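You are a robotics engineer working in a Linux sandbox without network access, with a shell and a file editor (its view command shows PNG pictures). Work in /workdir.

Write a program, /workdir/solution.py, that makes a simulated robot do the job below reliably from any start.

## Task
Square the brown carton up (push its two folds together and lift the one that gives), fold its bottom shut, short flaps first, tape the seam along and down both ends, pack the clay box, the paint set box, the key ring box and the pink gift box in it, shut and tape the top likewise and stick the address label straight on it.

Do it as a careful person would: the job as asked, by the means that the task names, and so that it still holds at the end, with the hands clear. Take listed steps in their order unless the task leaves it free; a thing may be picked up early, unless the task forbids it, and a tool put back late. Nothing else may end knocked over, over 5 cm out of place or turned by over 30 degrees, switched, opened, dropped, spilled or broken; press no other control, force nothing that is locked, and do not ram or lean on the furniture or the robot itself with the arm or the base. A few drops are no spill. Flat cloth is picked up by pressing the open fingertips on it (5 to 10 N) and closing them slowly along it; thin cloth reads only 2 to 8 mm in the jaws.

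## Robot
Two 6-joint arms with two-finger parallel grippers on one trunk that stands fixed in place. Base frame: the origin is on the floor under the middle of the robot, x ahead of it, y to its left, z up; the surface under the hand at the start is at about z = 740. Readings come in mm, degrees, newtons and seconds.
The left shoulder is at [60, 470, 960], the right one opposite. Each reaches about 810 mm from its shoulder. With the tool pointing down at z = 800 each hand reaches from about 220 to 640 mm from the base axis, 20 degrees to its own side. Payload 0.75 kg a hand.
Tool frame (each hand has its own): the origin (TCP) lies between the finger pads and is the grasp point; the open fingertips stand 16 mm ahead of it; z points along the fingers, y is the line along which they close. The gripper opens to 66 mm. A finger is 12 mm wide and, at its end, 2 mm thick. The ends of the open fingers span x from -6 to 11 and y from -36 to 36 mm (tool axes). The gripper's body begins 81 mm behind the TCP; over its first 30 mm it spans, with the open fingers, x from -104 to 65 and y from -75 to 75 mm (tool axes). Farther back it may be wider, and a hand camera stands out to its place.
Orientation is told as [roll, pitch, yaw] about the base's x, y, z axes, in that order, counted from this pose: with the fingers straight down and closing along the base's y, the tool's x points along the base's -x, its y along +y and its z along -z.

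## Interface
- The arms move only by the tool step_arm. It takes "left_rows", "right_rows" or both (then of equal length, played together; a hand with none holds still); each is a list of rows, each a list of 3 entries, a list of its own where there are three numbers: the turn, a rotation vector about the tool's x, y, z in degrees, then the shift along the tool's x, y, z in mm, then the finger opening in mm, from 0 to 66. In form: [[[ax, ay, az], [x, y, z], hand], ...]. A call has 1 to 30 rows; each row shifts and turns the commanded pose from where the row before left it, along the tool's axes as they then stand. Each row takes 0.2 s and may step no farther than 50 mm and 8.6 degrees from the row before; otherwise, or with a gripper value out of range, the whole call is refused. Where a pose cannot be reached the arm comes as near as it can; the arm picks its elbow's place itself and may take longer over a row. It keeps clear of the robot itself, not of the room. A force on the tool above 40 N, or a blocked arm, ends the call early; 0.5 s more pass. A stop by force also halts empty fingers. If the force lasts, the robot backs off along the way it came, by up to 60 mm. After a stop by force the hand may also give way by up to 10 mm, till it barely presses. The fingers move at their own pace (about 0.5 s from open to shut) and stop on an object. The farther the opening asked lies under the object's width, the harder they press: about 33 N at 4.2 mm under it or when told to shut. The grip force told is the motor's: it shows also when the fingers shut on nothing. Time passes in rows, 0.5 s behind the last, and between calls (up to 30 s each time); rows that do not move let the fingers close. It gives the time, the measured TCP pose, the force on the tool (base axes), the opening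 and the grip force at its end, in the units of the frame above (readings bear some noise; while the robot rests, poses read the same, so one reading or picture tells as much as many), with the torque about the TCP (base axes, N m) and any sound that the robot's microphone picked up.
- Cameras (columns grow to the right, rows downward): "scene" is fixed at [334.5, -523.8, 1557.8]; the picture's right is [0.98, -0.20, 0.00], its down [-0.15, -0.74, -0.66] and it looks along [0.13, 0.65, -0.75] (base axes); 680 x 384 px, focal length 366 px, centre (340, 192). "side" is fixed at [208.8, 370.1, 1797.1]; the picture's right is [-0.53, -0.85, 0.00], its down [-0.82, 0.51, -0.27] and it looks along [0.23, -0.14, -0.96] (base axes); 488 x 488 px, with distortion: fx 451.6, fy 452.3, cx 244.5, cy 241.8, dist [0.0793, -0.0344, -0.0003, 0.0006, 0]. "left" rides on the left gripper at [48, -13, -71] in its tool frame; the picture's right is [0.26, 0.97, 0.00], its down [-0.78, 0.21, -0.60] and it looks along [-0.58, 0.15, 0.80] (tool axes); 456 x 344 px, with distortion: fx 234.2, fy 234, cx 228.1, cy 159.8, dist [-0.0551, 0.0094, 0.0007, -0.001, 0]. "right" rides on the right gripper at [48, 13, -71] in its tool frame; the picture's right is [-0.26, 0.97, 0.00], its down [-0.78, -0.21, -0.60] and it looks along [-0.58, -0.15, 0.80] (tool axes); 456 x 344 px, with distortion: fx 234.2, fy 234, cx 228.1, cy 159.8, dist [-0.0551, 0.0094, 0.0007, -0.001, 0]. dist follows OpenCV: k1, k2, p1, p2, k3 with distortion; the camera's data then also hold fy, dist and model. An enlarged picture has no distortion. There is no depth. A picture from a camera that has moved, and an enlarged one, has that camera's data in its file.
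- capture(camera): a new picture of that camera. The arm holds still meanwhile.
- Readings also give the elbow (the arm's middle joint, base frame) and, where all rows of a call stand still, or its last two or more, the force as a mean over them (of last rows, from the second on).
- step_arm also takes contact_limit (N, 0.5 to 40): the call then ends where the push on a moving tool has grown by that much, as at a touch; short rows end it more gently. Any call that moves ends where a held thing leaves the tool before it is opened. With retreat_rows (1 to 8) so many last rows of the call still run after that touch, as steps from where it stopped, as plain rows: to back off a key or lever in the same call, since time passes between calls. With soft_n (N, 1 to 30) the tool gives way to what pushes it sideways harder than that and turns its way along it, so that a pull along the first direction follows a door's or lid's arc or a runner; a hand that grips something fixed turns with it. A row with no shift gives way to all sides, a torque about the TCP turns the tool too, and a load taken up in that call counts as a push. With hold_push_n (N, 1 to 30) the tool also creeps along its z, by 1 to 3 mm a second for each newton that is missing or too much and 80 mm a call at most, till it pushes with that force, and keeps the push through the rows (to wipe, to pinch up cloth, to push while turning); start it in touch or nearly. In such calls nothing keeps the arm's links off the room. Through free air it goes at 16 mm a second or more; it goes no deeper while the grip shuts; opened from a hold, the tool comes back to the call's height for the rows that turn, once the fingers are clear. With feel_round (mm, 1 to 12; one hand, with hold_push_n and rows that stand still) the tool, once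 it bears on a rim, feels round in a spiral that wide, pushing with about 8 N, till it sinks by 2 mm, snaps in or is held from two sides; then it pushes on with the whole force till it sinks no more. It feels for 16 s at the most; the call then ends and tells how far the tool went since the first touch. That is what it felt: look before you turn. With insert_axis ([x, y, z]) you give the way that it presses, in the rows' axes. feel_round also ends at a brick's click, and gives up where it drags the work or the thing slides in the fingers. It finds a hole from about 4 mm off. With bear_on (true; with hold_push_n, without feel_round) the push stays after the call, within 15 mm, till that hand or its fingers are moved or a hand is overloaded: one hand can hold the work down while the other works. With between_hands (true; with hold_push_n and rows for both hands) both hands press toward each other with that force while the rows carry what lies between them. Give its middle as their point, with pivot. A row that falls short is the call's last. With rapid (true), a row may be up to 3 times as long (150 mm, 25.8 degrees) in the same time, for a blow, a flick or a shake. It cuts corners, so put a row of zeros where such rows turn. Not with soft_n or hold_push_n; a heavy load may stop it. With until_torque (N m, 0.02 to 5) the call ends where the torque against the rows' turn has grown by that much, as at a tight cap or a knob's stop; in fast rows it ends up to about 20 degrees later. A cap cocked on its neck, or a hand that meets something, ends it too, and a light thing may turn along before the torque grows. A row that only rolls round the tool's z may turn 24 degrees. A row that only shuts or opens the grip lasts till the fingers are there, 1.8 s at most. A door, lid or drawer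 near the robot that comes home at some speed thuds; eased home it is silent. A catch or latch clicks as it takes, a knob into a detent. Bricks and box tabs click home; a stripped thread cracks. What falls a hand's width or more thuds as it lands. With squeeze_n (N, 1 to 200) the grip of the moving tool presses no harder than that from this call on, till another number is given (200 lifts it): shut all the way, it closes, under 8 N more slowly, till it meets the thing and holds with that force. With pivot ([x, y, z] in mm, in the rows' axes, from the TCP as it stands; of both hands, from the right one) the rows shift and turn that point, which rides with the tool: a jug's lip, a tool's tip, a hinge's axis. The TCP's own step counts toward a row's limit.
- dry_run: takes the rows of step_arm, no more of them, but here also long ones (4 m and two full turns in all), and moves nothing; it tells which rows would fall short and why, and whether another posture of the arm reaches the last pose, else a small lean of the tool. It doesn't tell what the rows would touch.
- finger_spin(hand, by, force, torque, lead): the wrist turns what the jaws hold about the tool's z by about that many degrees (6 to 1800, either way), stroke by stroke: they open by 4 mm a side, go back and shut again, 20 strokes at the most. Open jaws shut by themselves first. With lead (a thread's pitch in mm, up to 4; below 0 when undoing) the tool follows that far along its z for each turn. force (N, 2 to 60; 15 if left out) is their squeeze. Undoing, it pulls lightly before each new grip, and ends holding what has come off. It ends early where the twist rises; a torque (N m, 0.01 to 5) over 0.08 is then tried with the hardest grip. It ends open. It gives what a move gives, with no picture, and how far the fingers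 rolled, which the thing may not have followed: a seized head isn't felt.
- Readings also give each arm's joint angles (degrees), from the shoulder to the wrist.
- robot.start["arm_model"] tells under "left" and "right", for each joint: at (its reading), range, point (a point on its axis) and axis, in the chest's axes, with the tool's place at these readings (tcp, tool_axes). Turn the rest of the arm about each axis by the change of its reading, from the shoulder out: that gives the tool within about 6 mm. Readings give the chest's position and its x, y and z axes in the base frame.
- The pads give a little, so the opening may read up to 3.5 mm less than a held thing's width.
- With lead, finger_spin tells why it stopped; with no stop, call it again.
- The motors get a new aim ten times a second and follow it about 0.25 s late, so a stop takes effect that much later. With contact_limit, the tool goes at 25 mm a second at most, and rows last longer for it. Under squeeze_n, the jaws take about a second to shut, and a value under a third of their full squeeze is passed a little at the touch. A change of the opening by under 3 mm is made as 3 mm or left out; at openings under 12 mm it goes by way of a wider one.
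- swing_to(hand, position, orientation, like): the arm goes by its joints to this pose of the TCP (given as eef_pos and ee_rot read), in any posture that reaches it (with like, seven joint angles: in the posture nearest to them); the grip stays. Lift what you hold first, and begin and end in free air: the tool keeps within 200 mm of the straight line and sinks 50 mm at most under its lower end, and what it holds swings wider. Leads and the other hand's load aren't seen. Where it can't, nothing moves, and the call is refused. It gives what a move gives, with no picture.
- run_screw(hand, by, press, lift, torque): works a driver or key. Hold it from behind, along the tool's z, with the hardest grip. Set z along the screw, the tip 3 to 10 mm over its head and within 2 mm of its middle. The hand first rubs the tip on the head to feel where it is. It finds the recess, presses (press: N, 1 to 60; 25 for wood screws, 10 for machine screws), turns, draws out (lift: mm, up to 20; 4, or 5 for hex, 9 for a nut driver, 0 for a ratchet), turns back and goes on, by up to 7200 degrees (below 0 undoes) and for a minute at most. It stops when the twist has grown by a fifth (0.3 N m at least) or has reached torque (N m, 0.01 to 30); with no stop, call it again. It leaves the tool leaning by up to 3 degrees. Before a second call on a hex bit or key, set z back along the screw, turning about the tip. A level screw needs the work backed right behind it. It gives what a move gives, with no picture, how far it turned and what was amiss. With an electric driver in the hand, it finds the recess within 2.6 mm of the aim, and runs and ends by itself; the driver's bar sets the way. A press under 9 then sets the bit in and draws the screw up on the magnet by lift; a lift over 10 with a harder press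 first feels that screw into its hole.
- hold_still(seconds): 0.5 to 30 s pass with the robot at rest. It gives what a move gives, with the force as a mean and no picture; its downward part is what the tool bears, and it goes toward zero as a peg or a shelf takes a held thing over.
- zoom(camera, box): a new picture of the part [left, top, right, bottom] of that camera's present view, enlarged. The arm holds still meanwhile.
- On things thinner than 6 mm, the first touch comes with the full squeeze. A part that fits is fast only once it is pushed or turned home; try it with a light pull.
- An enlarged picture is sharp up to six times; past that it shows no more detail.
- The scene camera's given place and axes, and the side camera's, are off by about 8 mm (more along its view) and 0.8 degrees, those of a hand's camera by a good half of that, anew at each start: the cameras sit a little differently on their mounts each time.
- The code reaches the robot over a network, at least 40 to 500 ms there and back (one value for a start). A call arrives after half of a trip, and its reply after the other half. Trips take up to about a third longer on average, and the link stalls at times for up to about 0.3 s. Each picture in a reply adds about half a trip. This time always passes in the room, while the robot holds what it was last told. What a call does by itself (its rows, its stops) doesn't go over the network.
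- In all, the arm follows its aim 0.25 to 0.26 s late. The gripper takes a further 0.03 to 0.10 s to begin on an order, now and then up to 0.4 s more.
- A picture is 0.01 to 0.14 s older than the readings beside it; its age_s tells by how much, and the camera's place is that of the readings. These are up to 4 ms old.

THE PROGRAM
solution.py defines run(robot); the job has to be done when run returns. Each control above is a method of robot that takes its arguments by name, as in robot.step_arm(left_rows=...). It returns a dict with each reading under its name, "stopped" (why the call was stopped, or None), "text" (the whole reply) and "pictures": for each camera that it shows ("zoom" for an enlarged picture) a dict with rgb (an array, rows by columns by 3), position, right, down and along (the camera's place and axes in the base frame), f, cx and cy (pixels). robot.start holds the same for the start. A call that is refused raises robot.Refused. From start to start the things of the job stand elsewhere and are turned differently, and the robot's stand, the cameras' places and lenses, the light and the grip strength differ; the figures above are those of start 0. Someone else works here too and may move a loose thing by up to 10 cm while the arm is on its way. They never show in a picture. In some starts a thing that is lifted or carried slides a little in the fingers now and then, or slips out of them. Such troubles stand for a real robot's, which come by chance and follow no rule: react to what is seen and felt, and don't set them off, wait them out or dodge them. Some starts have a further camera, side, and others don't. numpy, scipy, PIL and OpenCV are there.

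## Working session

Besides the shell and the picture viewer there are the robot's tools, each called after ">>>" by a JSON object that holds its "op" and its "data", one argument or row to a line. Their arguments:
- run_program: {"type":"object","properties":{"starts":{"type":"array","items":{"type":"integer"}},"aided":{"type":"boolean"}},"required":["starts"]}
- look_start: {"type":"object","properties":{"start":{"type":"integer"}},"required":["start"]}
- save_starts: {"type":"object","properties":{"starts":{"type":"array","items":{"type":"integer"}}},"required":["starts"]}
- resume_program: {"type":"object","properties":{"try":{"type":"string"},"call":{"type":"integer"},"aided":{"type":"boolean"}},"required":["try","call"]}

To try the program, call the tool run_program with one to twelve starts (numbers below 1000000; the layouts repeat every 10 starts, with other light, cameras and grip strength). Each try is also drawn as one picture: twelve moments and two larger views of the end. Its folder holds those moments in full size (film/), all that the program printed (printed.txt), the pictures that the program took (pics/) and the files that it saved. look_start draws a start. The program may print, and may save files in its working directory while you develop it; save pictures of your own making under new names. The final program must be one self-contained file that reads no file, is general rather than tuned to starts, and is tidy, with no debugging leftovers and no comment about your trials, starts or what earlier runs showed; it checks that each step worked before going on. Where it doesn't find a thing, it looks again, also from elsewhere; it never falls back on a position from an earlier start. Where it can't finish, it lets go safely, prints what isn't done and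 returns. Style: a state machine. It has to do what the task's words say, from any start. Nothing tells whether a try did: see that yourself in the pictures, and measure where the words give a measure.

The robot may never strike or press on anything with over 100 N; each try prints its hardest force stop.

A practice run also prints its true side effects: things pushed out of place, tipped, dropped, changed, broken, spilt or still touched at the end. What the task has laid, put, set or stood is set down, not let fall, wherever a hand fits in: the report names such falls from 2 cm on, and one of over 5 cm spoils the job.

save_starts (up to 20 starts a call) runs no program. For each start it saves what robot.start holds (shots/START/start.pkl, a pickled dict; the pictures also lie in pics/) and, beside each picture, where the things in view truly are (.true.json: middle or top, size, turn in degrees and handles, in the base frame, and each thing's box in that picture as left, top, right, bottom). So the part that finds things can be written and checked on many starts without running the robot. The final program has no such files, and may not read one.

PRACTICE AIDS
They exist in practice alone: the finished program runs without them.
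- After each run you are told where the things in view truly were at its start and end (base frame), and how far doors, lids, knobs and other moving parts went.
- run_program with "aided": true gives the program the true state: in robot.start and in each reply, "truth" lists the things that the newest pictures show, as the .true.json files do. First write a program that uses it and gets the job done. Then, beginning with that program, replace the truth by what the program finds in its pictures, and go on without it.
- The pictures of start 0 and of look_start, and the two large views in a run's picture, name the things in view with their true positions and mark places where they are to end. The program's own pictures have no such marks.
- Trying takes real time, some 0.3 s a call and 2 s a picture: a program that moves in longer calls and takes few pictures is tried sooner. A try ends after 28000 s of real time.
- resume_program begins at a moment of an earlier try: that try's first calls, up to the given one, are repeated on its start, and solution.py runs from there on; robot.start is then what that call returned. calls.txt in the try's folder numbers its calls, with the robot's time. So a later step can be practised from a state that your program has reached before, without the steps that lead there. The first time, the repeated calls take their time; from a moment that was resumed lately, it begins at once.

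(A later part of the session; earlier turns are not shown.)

View /workdir/pics/all_scene.png

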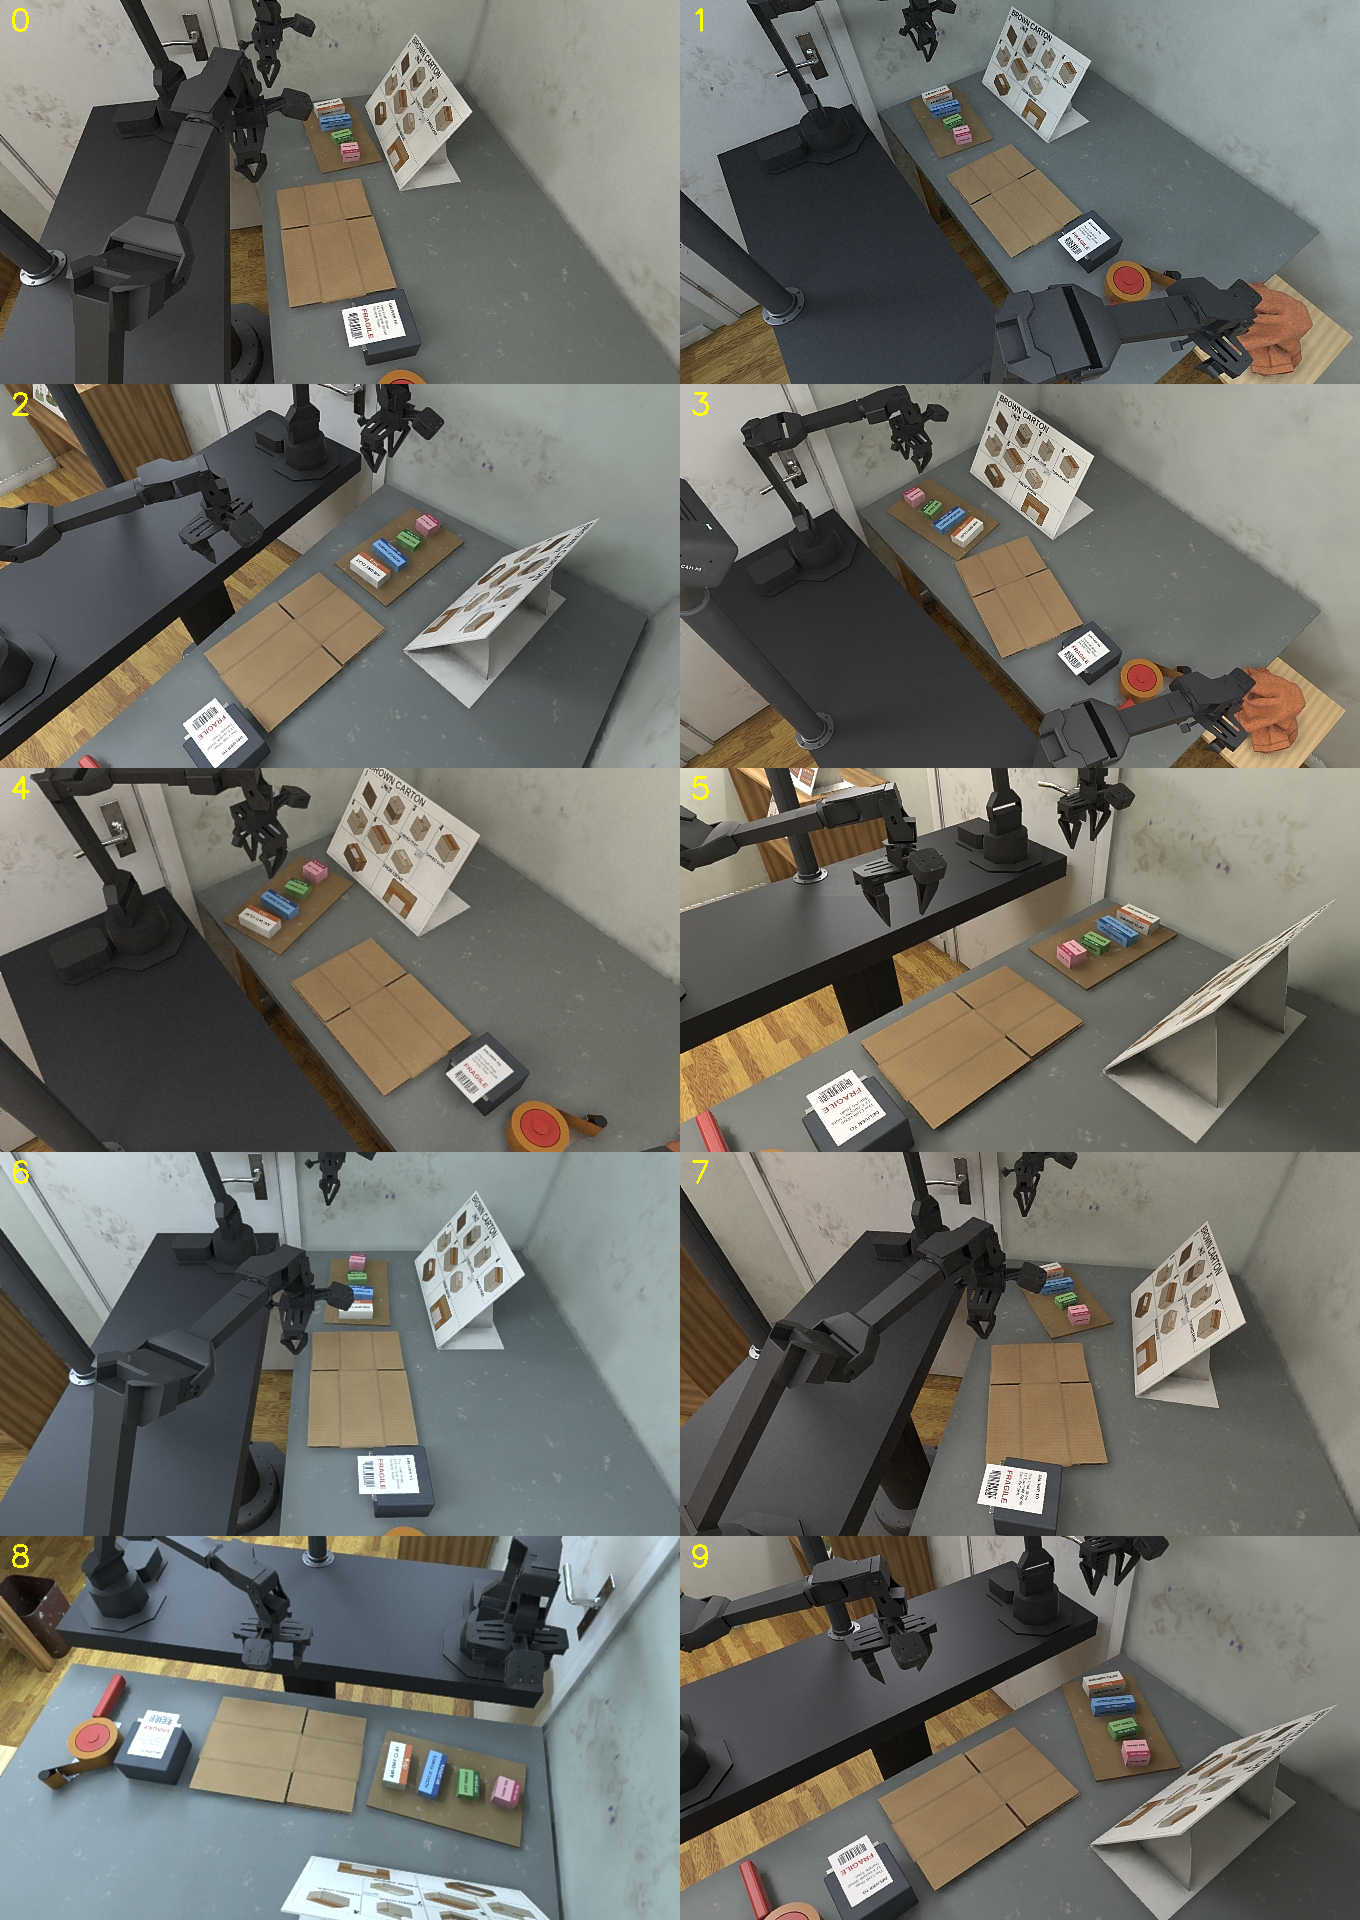

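```bash
cd /workdir; python3 -c "
import pickle, json, cv2, numpy as np
for i in range(20):
    s=pickle.load(open(f'shots/{i}/start.pkl','rb'))
    t=json.load(open(f'shots/{i}/pics/000_scene.true.json'))['things']
    print('==',i,list(s['pictures']), s['left_eef_pos'], s['right_eef_pos'], s['arm_model']['left']['point'][1])
    for th in t:
        if th['name'] in ('brown carton','brown carton inside','address label','order ware board','brown carton back wall','brown carton left wall') or 'box' in th['name'] or 'carton' not in th['name']:
            if i<10 or th['name'] in ('brown carton','address label'): print('   ',th['name'],th.get('centre',th.get('top')),th.get('size'),th.get('yaw'),th.get('pivot',''),th.get('now',''))
"
```

```text
== 0 ['scene', 'right', 'left', 'side'] [336.7, 309.5, 1057.7] [288.2, -20.0, 1075.9] [60.0, 470.0, 0.0]
    brown carton [430.0, 100.0, 742.0] [220.0, 101.0, 4.0] -90.0  
    clay box [522.0, 544.0, 765.0] [100.0, 50.0, 32.0] 9.0  
    brown carton inside [385.0, 100.0, 818.0] [208.0, 138.0] -90.0  
    paint set box [530.0, 464.0, 763.0] [105.0, 40.0, 28.0] 2.0  
    key ring box [538.0, 385.0, 761.0] [62.0, 44.0, 24.0] 12.0  
    pink gift box [545.0, 305.0, 767.0] [52.0, 48.0, 36.0] -1.0  
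    address label [469.0, -250.0, 815.0] [76.0, 114.0, 0.0] -90.0  
    brown carton back wall [430.0, -50.0, 751.0] None None [430.0, -160.0, 749.0] 178.0
    brown carton left wall [430.0, 135.0, 748.0] None None [430.0, 60.0, 749.0] 2.0
    order ware board [529.0, 424.0, 744.0] [200.0, 330.0, 9.0] 6.0  
== 1 ['scene', 'right', 'left', 'side'] [401.0, 431.1, 1036.6] [400.9, -585.7, 937.4] [60.0, 470.0, 0.0]
    brown carton [430.0, 100.0, 742.0] [220.0, 101.0, 4.0] -90.0  
    clay box [463.0, 557.0, 765.0] [100.0, 50.0, 32.0] -4.0  
    brown carton inside [385.0, 100.0, 818.0] [208.0, 138.0] -90.0  
    paint set box [453.0, 478.0, 763.0] [105.0, 40.0, 28.0] -11.0  
    key ring box [443.0, 399.0, 761.0] [62.0, 44.0, 24.0] -1.0  
    pink gift box [433.0, 319.0, 767.0] [52.0, 48.0, 36.0] -14.0  
    address label [469.0, -250.0, 815.0] [76.0, 114.0, 0.0] -90.0  
    red tape gun [455.0, -405.0, 769.0] [307.0, 125.0, 58.0] 0.0  
    order ware board [443.0, 439.0, 744.0] [200.0, 330.0, 9.0] -7.0  
    orange t-shirt [694.0, -658.0, 772.0] None None  
    label feeder [495.0, -250.0, 777.0] [120.0, 118.0, 75.0] -90.0  
    door lever [89.0, 671.0, 1021.0] None None [128.0, 651.0, 1020.0] -0.0
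    brown carton left wall [430.0, 135.0, 748.0] None None [430.0, 60.0, 749.0] 2.0
== 2 ['scene', 'right', 'left', 'side'] [424.0, 355.8, 1072.4] [287.8, -4.0, 993.0] [60.0, 470.0, 0.0]
    brown carton [448.0, 87.0, 742.0] [220.0, 101.0, 4.0] -97.0  
    clay box [449.0, 291.0, 765.0] [100.0, 50.0, 32.0] 175.0  
    brown carton inside [404.0, 92.0, 818.0] [208.0, 138.0] -97.0  
    paint set box [460.0, 370.0, 763.0] [105.0, 40.0, 28.0] 168.0  
    key ring box [471.0, 449.0, 761.0] [62.0, 44.0, 24.0] 178.0  
    pink gift box [482.0, 528.0, 767.0] [52.0, 48.0, 36.0] 165.0  
    address label [481.0, -255.0, 815.0] [76.0, 114.0, 0.0] -96.0  
    brown carton back wall [430.0, -62.0, 751.0] None None [416.0, -171.0, 749.0] 178.0
    brown carton left wall [452.0, 122.0, 748.0] None None [443.0, 47.0, 749.0] 2.0
    order ware board [471.0, 409.0, 744.0] [200.0, 330.0, 9.0] 172.0  
== 3 ['scene', 'right', 'left', 'side'] [370.1, 366.7, 1073.7] [400.5, -589.6, 971.0] [60.0, 470.0, 0.0]
    brown carton [460.0, 105.0, 742.0] [220.0, 101.0, 4.0] -106.0  
    clay box [467.0, 301.0, 765.0] [100.0, 50.0, 32.0] -167.0  
    brown carton inside [417.0, 117.0, 818.0] [208.0, 138.0] -106.0  
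    paint set box [453.0, 380.0, 763.0] [105.0, 40.0, 28.0] -174.0  
    key ring box [439.0, 458.0, 761.0] [62.0, 44.0, 24.0] -164.0  
    pink gift box [425.0, 537.0, 767.0] [52.0, 48.0, 36.0] -177.0  
    address label [423.0, -260.0, 815.0] [76.0, 114.0, 0.0] -94.0  
    red tape gun [457.0, -412.0, 769.0] [307.0, 125.0, 58.0] -2.0  
    order ware board [451.0, 420.0, 744.0] [200.0, 330.0, 9.0] -170.0  
    orange t-shirt [694.0, -658.0, 772.0] None None  
    label feeder [449.0, -262.0, 777.0] [120.0, 118.0, 75.0] -94.0  
    brown carton left wall [469.0, 139.0, 748.0] None None [449.0, 67.0, 749.0] 2.0
    door lever [89.0, 671.0, 1021.0] None None [128.0, 651.0, 1020.0] -0.0
== 4 ['scene', 'right', 'left', 'side'] [310.4, 279.3, 1074.9] [401.7, -583.5, 938.2] [60.0, 470.0, 0.0]
    brown carton [430.0, 100.0, 742.0] [220.0, 101.0, 4.0] -90.0  
    clay box [341.0, 411.0, 765.0] [100.0, 50.0, 32.0] 111.0  
    brown carton inside [385.0, 100.0, 818.0] [208.0, 138.0] -90.0  
    paint set box [417.0, 436.0, 763.0] [105.0, 40.0, 28.0] 104.0  
    key ring box [493.0, 461.0, 761.0] [62.0, 44.0, 24.0] 114.0  
    pink gift box [568.0, 487.0, 767.0] [52.0, 48.0, 36.0] 101.0  
    address label [469.0, -250.0, 815.0] [76.0, 114.0, 0.0] -90.0  
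    red tape gun [454.0, -405.0, 769.0] [307.0, 125.0, 58.0] 0.0  
    orange t-shirt [694.0, -658.0, 772.0] None None  
    brown carton left wall [430.0, 135.0, 748.0] None None [430.0, 60.0, 749.0] 2.0
    label feeder [495.0, -250.0, 777.0] [120.0, 118.0, 75.0] -90.0  
    order ware board [456.0, 444.0, 744.0] [200.0, 330.0, 9.0] 108.0  
== 5 ['scene', 'right', 'left', 'side'] [357.9, 454.2, 988.4] [351.8, -15.6, 988.1] [60.0, 470.0, 0.0]
    brown carton [480.0, 100.0, 742.0] [220.0, 101.0, 4.0] -90.0  
    clay box [461.0, 574.0, 765.0] [100.0, 50.0, 32.0] 0.0  
    brown carton inside [435.0, 100.0, 818.0] [208.0, 138.0] -90.0  
    paint set box [458.0, 494.0, 763.0] [105.0, 40.0, 28.0] -7.0  
    key ring box [454.0, 414.0, 761.0] [62.0, 44.0, 24.0] 3.0  
    pink gift box [451.0, 334.0, 767.0] [52.0, 48.0, 36.0] -10.0  
    address label [519.0, -250.0, 815.0] [76.0, 114.0, 0.0] -90.0  
    order ware board [451.0, 454.0, 744.0] [200.0, 330.0, 9.0] -3.0  
    brown carton back wall [480.0, -50.0, 751.0] None None [480.0, -160.0, 749.0] 178.0
    brown carton left wall [480.0, 135.0, 748.0] None None [480.0, 60.0, 749.0] 2.0
    door lever [139.0, 671.0, 1021.0] None None [178.0, 651.0, 1020.0] -0.0
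== 6 ['scene', 'right', 'left', 'side'] [357.0, 414.0, 1064.6] [287.6, -6.1, 949.3] [60.0, 470.0, 0.0]
    brown carton [430.0, 100.0, 742.0] [220.0, 101.0, 4.0] -90.0  
    clay box [434.0, 284.0, 765.0] [100.0, 50.0, 32.0] 179.0  
    brown carton inside [385.0, 100.0, 818.0] [208.0, 138.0] -90.0  
    paint set box [439.0, 364.0, 763.0] [105.0, 40.0, 28.0] 172.0  
    key ring box [445.0, 444.0, 761.0] [62.0, 44.0, 24.0] -178.0  
    pink gift box [451.0, 524.0, 767.0] [52.0, 48.0, 36.0] 169.0  
    address label [469.0, -250.0, 815.0] [76.0, 114.0, 0.0] -90.0  
    brown carton back wall [430.0, -50.0, 751.0] None None [430.0, -160.0, 749.0] 178.0
    brown carton left wall [430.0, 135.0, 748.0] None None [430.0, 60.0, 749.0] 2.0
    order ware board [447.0, 404.0, 744.0] [200.0, 330.0, 9.0] 176.0  
== 7 ['scene', 'right', 'left', 'side'] [380.9, 363.8, 1066.2] [353.0, 6.8, 971.8] [60.0, 470.0, 0.0]
    brown carton [449.0, 87.0, 742.0] [220.0, 101.0, 4.0] -80.0  
    clay box [425.0, 521.0, 765.0] [100.0, 50.0, 32.0] 31.0  
    brown carton inside [405.0, 80.0, 818.0] [208.0, 138.0] -80.0  
    paint set box [463.0, 450.0, 763.0] [105.0, 40.0, 28.0] 24.0  
    key ring box [502.0, 380.0, 761.0] [62.0, 44.0, 24.0] 34.0  
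    pink gift box [540.0, 310.0, 767.0] [52.0, 48.0, 36.0] 21.0  
    address label [440.0, -253.0, 815.0] [76.0, 114.0, 0.0] -91.0  
    brown carton back wall [475.0, -60.0, 751.0] None None [494.0, -168.0, 749.0] 178.0
    brown carton left wall [443.0, 122.0, 748.0] None None [456.0, 48.0, 749.0] 2.0
== 8 ['scene', 'right', 'left', 'side'] [327.0, 432.7, 1054.2] [287.6, 4.7, 948.3] [60.0, 470.0, 0.0]
    brown carton [380.0, 100.0, 742.0] [220.0, 101.0, 4.0] -90.0  
    clay box [382.0, 293.0, 765.0] [100.0, 50.0, 32.0] 176.0  
    brown carton inside [335.0, 100.0, 818.0] [208.0, 138.0] -90.0  
    paint set box [392.0, 372.0, 763.0] [105.0, 40.0, 28.0] 169.0  
    key ring box [402.0, 451.0, 761.0] [62.0, 44.0, 24.0] 179.0  
    pink gift box [412.0, 531.0, 767.0] [52.0, 48.0, 36.0] 166.0  
    address label [419.0, -250.0, 815.0] [76.0, 114.0, 0.0] -90.0  
    brown carton back wall [380.0, -50.0, 751.0] None None [380.0, -160.0, 749.0] 178.0
    brown carton left wall [380.0, 135.0, 748.0] None None [380.0, 60.0, 749.0] 2.0
    order ware board [402.0, 411.0, 744.0] [200.0, 330.0, 9.0] 173.0  
== 9 ['scene', 'right', 'left', 'side'] [353.1, 428.8, 1079.6] [287.2, -20.3, 1036.0] [60.0, 470.0, 0.0]
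    brown carton [430.0, 100.0, 742.0] [220.0, 101.0, 4.0] -90.0  
    clay box [344.0, 476.0, 765.0] [100.0, 50.0, 32.0] 67.0  
    brown carton inside [385.0, 100.0, 818.0] [208.0, 138.0] -90.0  
    paint set box [415.0, 441.0, 763.0] [105.0, 40.0, 28.0] 60.0  
    key ring box [487.0, 406.0, 761.0] [62.0, 44.0, 24.0] 70.0  
    pink gift box [559.0, 371.0, 767.0] [52.0, 48.0, 36.0] 57.0  
    address label [469.0, -250.0, 815.0] [76.0, 114.0, 0.0] -90.0  
    brown carton back wall [430.0, -50.0, 751.0] None None [430.0, -160.0, 749.0] 178.0
    order ware board [449.0, 419.0, 744.0] [200.0, 330.0, 9.0] 64.0  
    brown carton left wall [430.0, 135.0, 748.0] None None [430.0, 60.0, 749.0] 2.0
    door lever [89.0, 671.0, 1021.0] None None [128.0, 651.0, 1020.0] -0.0
== 10 ['scene', 'right', 'left', 'side'] [384.4, 428.2, 1060.6] [287.9, -9.9, 949.4] [60.0, 470.0, 0.0]
    brown carton [430.0, 100.0, 742.0] [220.0, 101.0, 4.0] -90.0  
    address label [469.0, -250.0, 815.0] [76.0, 114.0, 0.0] -90.0  
== 11 ['scene', 'right', 'left', 'side'] [361.5, 471.9, 1041.3] [400.7, -586.0, 937.5] [60.0, 470.0, 0.0]
    brown carton [430.0, 100.0, 742.0] [220.0, 101.0, 4.0] -90.0  
    address label [469.0, -250.0, 815.0] [76.0, 114.0, 0.0] -90.0  
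== 12 ['scene', 'right', 'left', 'side'] [404.9, 341.2, 998.0] [396.0, -600.8, 940.2] [60.0, 470.0, 0.0]
    brown carton [448.0, 87.0, 742.0] [220.0, 101.0, 4.0] -97.0  
    address label [481.0, -255.0, 815.0] [76.0, 114.0, 0.0] -96.0  
== 13 ['scene', 'right', 'left', 'side'] [405.2, 389.4, 978.1] [350.6, -30.6, 994.8] [60.0, 470.0, 0.0]
    brown carton [460.0, 105.0, 742.0] [220.0, 101.0, 4.0] -106.0  
    address label [423.0, -260.0, 815.0] [76.0, 114.0, 0.0] -94.0  
== 14 ['scene', 'right', 'left', 'side'] [356.4, 326.0, 995.4] [287.2, -12.8, 949.2] [60.0, 470.0, 0.0]
    brown carton [430.0, 100.0, 742.0] [220.0, 101.0, 4.0] -90.0  
    address label [469.0, -250.0, 815.0] [76.0, 114.0, 0.0] -90.0  
== 15 ['scene', 'right', 'left', 'side'] [304.3, 344.6, 1071.2] [352.3, -7.6, 985.2] [60.0, 470.0, 0.0]
    address label [519.0, -250.0, 815.0] [76.0, 114.0, 0.0] -90.0  
== 16 ['scene', 'right', 'left', 'side'] [402.2, 350.2, 974.8] [287.9, 3.3, 949.0] [60.0, 470.0, 0.0]
    brown carton [430.0, 100.0, 742.0] [220.0, 101.0, 4.0] -90.0  
    address label [469.0, -250.0, 815.0] [76.0, 114.0, 0.0] -90.0  
== 17 ['scene', 'right', 'left', 'side'] [425.1, 346.8, 1026.2] [288.7, -13.0, 1054.8] [60.0, 470.0, 0.0]
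    brown carton [449.0, 87.0, 742.0] [220.0, 101.0, 4.0] -80.0  
    address label [440.0, -253.0, 815.0] [76.0, 114.0, 0.0] -91.0  
== 18 ['scene', 'right', 'left', 'side'] [386.8, 440.3, 1040.1] [352.1, -10.9, 977.8] [60.0, 470.0, 0.0]
    brown carton [380.0, 100.0, 742.0] [220.0, 101.0, 4.0] -90.0  
    address label [419.0, -250.0, 815.0] [76.0, 114.0, 0.0] -90.0  
== 19 ['scene', 'right', 'left', 'side'] [335.3, 315.7, 1013.5] [287.3, 8.9, 979.0] [60.0, 470.0, 0.0]
    brown carton [430.0, 100.0, 742.0] [220.0, 101.0, 4.0] -90.0  
    address label [469.0, -250.0, 815.0] [76.0, 114.0, 0.0] -90.0  
```

```bash
cd /workdir; cat > solution.py <<'EOF'
import numpy as np, cv2
def run(robot):
    print([a for a in dir(robot) if not a.startswith('_')])
    def z(cam, box, name):
        r = robot.zoom(camera=cam, box=box)
        p = r['pictures']['zoom']
        print(name, p['rgb'].shape, {k:v for k,v in p.items() if k!='rgb'})
        cv2.imwrite(name+'.png', p['rgb'][:,:,::-1])
        return r
    r=z('scene',[320,0,490,175],'card')
    print(r['text'])
    z('scene',[330,0,430,90],'card1')
    z('scene',[380,40,490,130],'card2')
    z('scene',[330,60,440,170],'card3')
    z('scene',[430,250,640,384],'gun')
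    z('scene',[280,160,490,340],'carton')
    z('side',[0,0,488,488],'side')
EOF
```

```text
(no output)
```

>>> {"op": "run_program", "data": {
  "starts": [4],
  "aided": true
}}

```text
start 4: the program ran to its end; ended at 4 s after 7 calls; force stops 0; side effects: none; picture: runs/002_start4/film.png
truly, at the start (base frame, mm): brown carton middle [430.0, 100.0, 742.0], turned -90.0 degrees; clay box middle [341.0, 411.0, 765.0], turned 111.0 degrees; brown carton inside top [385.0, 100.0, 818.0], turned -90.0 degrees; paint set box middle [417.0, 436.0, 763.0], turned 104.0 degrees; key ring box middle [493.0, 461.0, 761.0], turned 114.0 degrees; pink gift box middle [568.0, 487.0, 767.0], turned 101.0 degrees; address label middle [469.0, -250.0, 815.0], turned -90.0 degrees; red tape gun middle [454.0, -405.0, 769.0], turned 0.0 degrees; orange t-shirt middle [694.0, -658.0, 772.0], its own corners (two of the hem, then the upper outer ends) [[689.0, -579.0, 741.0], [698.0, -651.0, 741.0], [596.0, -708.0, 741.0], [771.0, -604.0, 741.0]], the middle of its top edge [672.0, -742.0, 745.0], 21% lying open; brown carton left bottom flap middle [345.0, 135.0, 748.0], turned to 0.0 degrees (shut 90.0, open 0.0); brown carton left wall middle [430.0, 135.0, 748.0], turned to 2.0 degrees (shut 90.0, open 0.0); brown carton front bottom flap middle [341.0, 100.0, 742.0], turned to 0.0 degrees (shut 90.0, open 0.0); label feeder middle [495.0, -250.0, 777.0], turned -90.0 degrees; order ware board middle [456.0, 444.0, 744.0], turned 108.0 degrees; brown carton left top flap middle [515.0, 135.0, 748.0], turned to 0.0 degrees (shut 90.0, open 0.0); brown carton front top flap middle [519.0, 100.0, 742.0], turned to 0.0 degrees (shut 90.0, open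 0.0)
truly, at the end (base frame, mm): brown carton middle [430.0, 100.0, 742.0], turned -90.0 degrees; clay box middle [341.0, 411.0, 765.0], turned 111.0 degrees; brown carton inside top [385.0, 100.0, 818.0], turned -90.0 degrees; paint set box middle [417.0, 436.0, 763.0], turned 104.0 degrees; key ring box middle [493.0, 461.0, 761.0], turned 114.0 degrees; pink gift box middle [568.0, 487.0, 767.0], turned 101.0 degrees; address label middle [469.0, -250.0, 815.0], turned -90.0 degrees; red tape gun middle [454.0, -405.0, 769.0], turned 0.0 degrees; orange t-shirt middle [694.0, -658.0, 772.0], its own corners (two of the hem, then the upper outer ends) [[689.0, -579.0, 741.0], [698.0, -651.0, 741.0], [596.0, -708.0, 741.0], [771.0, -604.0, 741.0]], the middle of its top edge [672.0, -742.0, 745.0], 21% lying open; brown carton left bottom flap middle [345.0, 135.0, 748.0], turned to 0.0 degrees (shut 90.0, open 0.0); brown carton left wall middle [430.0, 135.0, 748.0], turned to 2.0 degrees (shut 90.0, open 0.0); brown carton front bottom flap middle [341.0, 100.0, 742.0], turned to 0.0 degrees (shut 90.0, open 0.0); label feeder middle [495.0, -250.0, 777.0], turned -90.0 degrees; order ware board middle [456.0, 444.0, 744.0], turned 108.0 degrees; brown carton left top flap middle [515.0, 135.0, 748.0], turned to 0.0 degrees (shut 90.0, open 0.0); brown carton front top flap middle [519.0, 100.0, 742.0], turned to 0.0 degrees (shut 90.0, open 0.0)
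truly, parts that move: brown carton left bottom flap turns from 90 (shut) to 0 (open) degrees: 0 at the start, 0 to 0 on the way, 0 at the end; brown carton left wall turns from 90 (shut) to 0 (open) degrees: 2 at the start, 2 to 2 on the way, 2 at the end; brown carton front bottom flap turns from 90 (shut) to 0 (open) degrees: 0 at the start, 0 to 0 on the way, 0 at the end; brown carton left top flap turns from 90 (shut) to 0 (open) degrees: 0 at the start, 0 to 0 on the way, 0 at the end; brown carton front top flap turns from 90 (shut) to 0 (open) degrees: 0 at the start, 0 to 0 on the way, 0 at the end
['Refused', 'start']
card (384, 680, 3) {'position': array([ -45.7, -463. , 1763.5]), 'right': array([ 0.8207, -0.5714,  0.    ]), 'down': array([-0.4396, -0.6315, -0.6387]), 'along': array([ 0.3649,  0.5242, -0.7694]), 'f': 1145.6, 'cx': 197.4, 'cy': 421.3, 'age_s': 0.043}
2.19 times; it has an f, cx and cy of its own
card1 (384, 680, 3) {'position': array([ -45.7, -463. , 1763.5]), 'right': array([ 0.8207, -0.5714,  0.    ]), 'down': array([-0.4396, -0.6315, -0.6387]), 'along': array([ 0.3649,  0.5242, -0.7694]), 'f': 2227.6, 'cx': 169.3, 'cy': 819.2, 'age_s': 0.027}
card2 (384, 680, 3) {'position': array([ -45.7, -463. , 1763.5]), 'right': array([ 0.8207, -0.5714,  0.    ]), 'down': array([-0.4396, -0.6315, -0.6387]), 'along': array([ 0.3649,  0.5242, -0.7694]), 'f': 2227.6, 'cx': -65.3, 'cy': 648.5, 'age_s': 0.044}
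card3 (384, 680, 3) {'position': array([ -45.7, -463. , 1763.5]), 'right': array([ 0.8207, -0.5714,  0.    ]), 'down': array([-0.4396, -0.6315, -0.6387]), 'along': array([ 0.3649,  0.5242, -0.7694]), 'f': 1822.6, 'cx': 182.9, 'cy': 460.8, 'age_s': 0.041}
gun (384, 680, 3) {'position': array([ -45.7, -463. , 1763.5]), 'right': array([ 0.8207, -0.5714,  0.    ]), 'down': array([-0.4396, -0.6315, -0.6387]), 'along': array([ 0.3649,  0.5242, -0.7694]), 'f': 1496.1, 'cx': -218.8, 'cy': -166.2, 'age_s': 0.015}
carton (384, 680, 3) {'position': array([ -45.7, -463. , 1763.5]), 'right': array([ 0.8207, -0.5714,  0.    ]), 'down': array([-0.4396, -0.6315, -0.6387]), 'along': array([ 0.3649,  0.5242, -0.7694]), 'f': 1113.8, 'cx': 244.0, 'cy': 68.3, 'age_s': 0.022}
side (488, 488, 3) {'position': array([  41.1,  300.9, 2225.6]), 'right': array([-0.5209, -0.8536,  0.    ]), 'down': array([-0.8126,  0.4959, -0.3061]), 'along': array([ 0.2613, -0.1595, -0.952 ]), 'f': 494.6, 'cx': 244.6, 'cy': 241.7, 'age_s': 0.034}
```

```bash
cd /workdir; ls -R runs/002_start4; cat runs/002_start4/calls.txt; cd runs/002_start4; python3 -c "
import cv2, numpy as np
g=np.vstack([np.hstack([cv2.imread(a+'.png'),cv2.imread(b+'.png')]) for a,b in [('card','card1'),('card2','card3'),('gun','carton')]])
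cv2.imwrite('/workdir/pics/m.png',g)"
```

```text
runs/002_start4:
calls.txt
card.png
card1.png
card2.png
card3.png
carton.png
film
film.png
gun.png
pics
printed.txt
side.png
solution.py

runs/002_start4/film:
00_0s.png
01_0s.png
02_0s.png
03_0s.png
04_0s.png
05_0s.png
06_4s.png
07_4s.png
08_4s.png
09_4s.png
10_4s.png
11_4s.png

runs/002_start4/pics:
000_left.json
000_left.png
000_right.json
000_right.png
000_scene.json
000_scene.png
000_side.json
000_side.png
001_zoom.json
001_zoom.png
002_zoom.json
002_zoom.png
003_zoom.json
003_zoom.png
004_zoom.json
004_zoom.png
005_zoom.json
005_zoom.png
006_zoom.json
006_zoom.png
007_zoom.json
007_zoom.png
1 0.2 s zoom
2 0.9 s zoom
3 1.5 s zoom
4 2.1 s zoom
5 2.7 s zoom
6 3.3 s zoom
7 3.9 s zoom
```

View /workdir/pics/m.png

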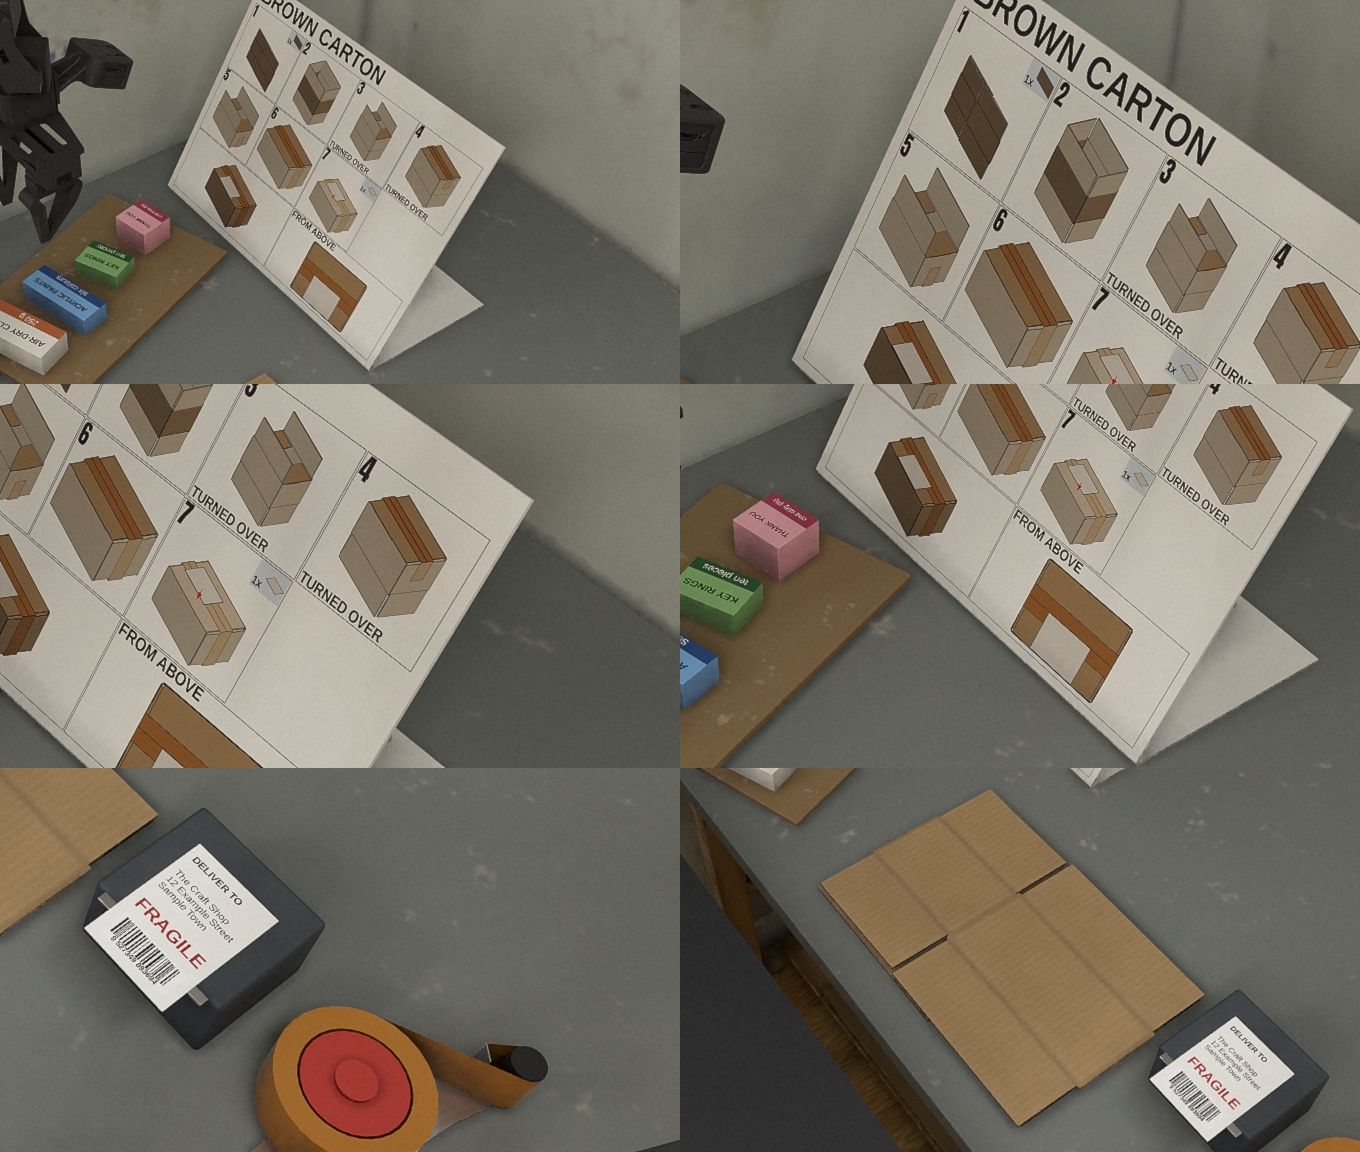

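```bash
cd /workdir; cat > solution.py <<'EOF'
import numpy as np, cv2
def run(robot):
    def z(cam, box, name):
        r = robot.zoom(camera=cam, box=box)
        p = r['pictures']['zoom']
        cv2.imwrite(name+'.png', p['rgb'][:,:,::-1])
        return r
    z('scene',[10,130,200,270],'a')
    z('scene',[20,190,133,260],'b')
    z('scene',[50,130,163,200],'c')
    z('scene',[100,165,213,255],'d')
    z('scene',[180,150,380,290],'e')
    z('scene',[360,180,560,320],'f')
EOF
```

```text
(no output)
```

>>> {"op": "run_program", "data": {
  "starts": [8],
  "aided": true
}}

```text
start 8: the program ran to its end; ended at 2 s after 6 calls; force stops 0; side effects: none; picture: runs/003_start8/film.png
truly, at the start (base frame, mm): brown carton middle [380.0, 100.0, 742.0], turned -90.0 degrees; clay box middle [382.0, 293.0, 765.0], turned 176.0 degrees; brown carton inside top [335.0, 100.0, 818.0], turned -90.0 degrees; paint set box middle [392.0, 372.0, 763.0], turned 169.0 degrees; key ring box middle [402.0, 451.0, 761.0], turned 179.0 degrees; pink gift box middle [412.0, 531.0, 767.0], turned 166.0 degrees; address label middle [419.0, -250.0, 815.0], turned -90.0 degrees; brown carton back bottom flap middle [291.0, -50.0, 751.0], turned to 0.0 degrees (shut 90.0, open 0.0); brown carton front bottom flap middle [291.0, 100.0, 742.0], turned to 0.0 degrees (shut 90.0, open 0.0); brown carton back wall middle [380.0, -50.0, 751.0], turned to 178.0 degrees (shut 90.0, open 0.0); brown carton left bottom flap middle [295.0, 135.0, 748.0], turned to 0.0 degrees (shut 90.0, open 0.0); brown carton left wall middle [380.0, 135.0, 748.0], turned to 2.0 degrees (shut 90.0, open 0.0); brown carton back top flap middle [469.0, -50.0, 751.0], turned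 to 0.0 degrees (shut 90.0, open 0.0); brown carton front top flap middle [469.0, 100.0, 742.0], turned to 0.0 degrees (shut 90.0, open 0.0); brown carton left top flap middle [465.0, 135.0, 748.0], turned to 0.0 degrees (shut 90.0, open 0.0); order ware board middle [402.0, 411.0, 744.0], turned 173.0 degrees
truly, at the end (base frame, mm): brown carton middle [380.0, 100.0, 742.0], turned -90.0 degrees; clay box middle [382.0, 293.0, 765.0], turned 176.0 degrees; brown carton inside top [335.0, 100.0, 818.0], turned -90.0 degrees; paint set box middle [392.0, 372.0, 763.0], turned 169.0 degrees; key ring box middle [402.0, 451.0, 761.0], turned 179.0 degrees; pink gift box middle [412.0, 531.0, 767.0], turned 166.0 degrees; address label middle [419.0, -250.0, 815.0], turned -90.0 degrees; brown carton back bottom flap middle [291.0, -50.0, 751.0], turned to 0.0 degrees (shut 90.0, open 0.0); brown carton front bottom flap middle [291.0, 100.0, 742.0], turned to 0.0 degrees (shut 90.0, open 0.0); brown carton back wall middle [380.0, -50.0, 751.0], turned to 178.0 degrees (shut 90.0, open 0.0); brown carton left bottom flap middle [295.0, 135.0, 748.0], turned to 0.0 degrees (shut 90.0, open 0.0); brown carton left wall middle [380.0, 135.0, 748.0], turned to 2.0 degrees (shut 90.0, open 0.0); brown carton back top flap middle [469.0, -50.0, 751.0], turned to 0.0 degrees (shut 90.0, open 0.0); brown carton front top flap middle [469.0, 100.0, 742.0], turned to 0.0 degrees (shut 90.0, open 0.0); brown carton left top flap middle [465.0, 135.0, 748.0], turned to 0.0 degrees (shut 90.0, open 0.0); order ware board middle [402.0, 411.0, 744.0], turned 173.0 degrees
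truly, parts that move: brown carton back bottom flap turns from 90 (shut) to 0 (open) degrees: 0 at the start, 0 to 0 on the way, 0 at the end; brown carton front bottom flap turns from 90 (shut) to 0 (open) degrees: 0 at the start, 0 to 0 on the way, 0 at the end; brown carton back wall turns from 90 (shut) to 0 (open) degrees: 178 at the start, 178 to 178 on the way, 178 at the end; brown carton left bottom flap turns from 90 (shut) to 0 (open) degrees: 0 at the start, 0 to 0 on the way, 0 at the end; brown carton left wall turns from 90 (shut) to 0 (open) degrees: 2 at the start, 2 to 2 on the way, 2 at the end; brown carton back top flap turns from 90 (shut) to 0 (open) degrees: 0 at the start, 0 to 0 on the way, 0 at the end; brown carton front top flap turns from 90 (shut) to 0 (open) degrees: 0 at the start, 0 to 0 on the way, 0 at the end; brown carton left top flap turns from 90 (shut) to 0 (open) degrees: 0 at the start, 0 to 0 on the way, 0 at the end
```

```bash
cd /workdir/runs/003_start8; python3 -c "
import cv2, numpy as np
g=np.vstack([np.hstack([cv2.imread(a+'.png'),cv2.imread(b+'.png')]) for a,b in ['ab','cd','ef']])
cv2.imwrite('/workdir/pics/m.png',g)"
```

```text
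(no output)
```

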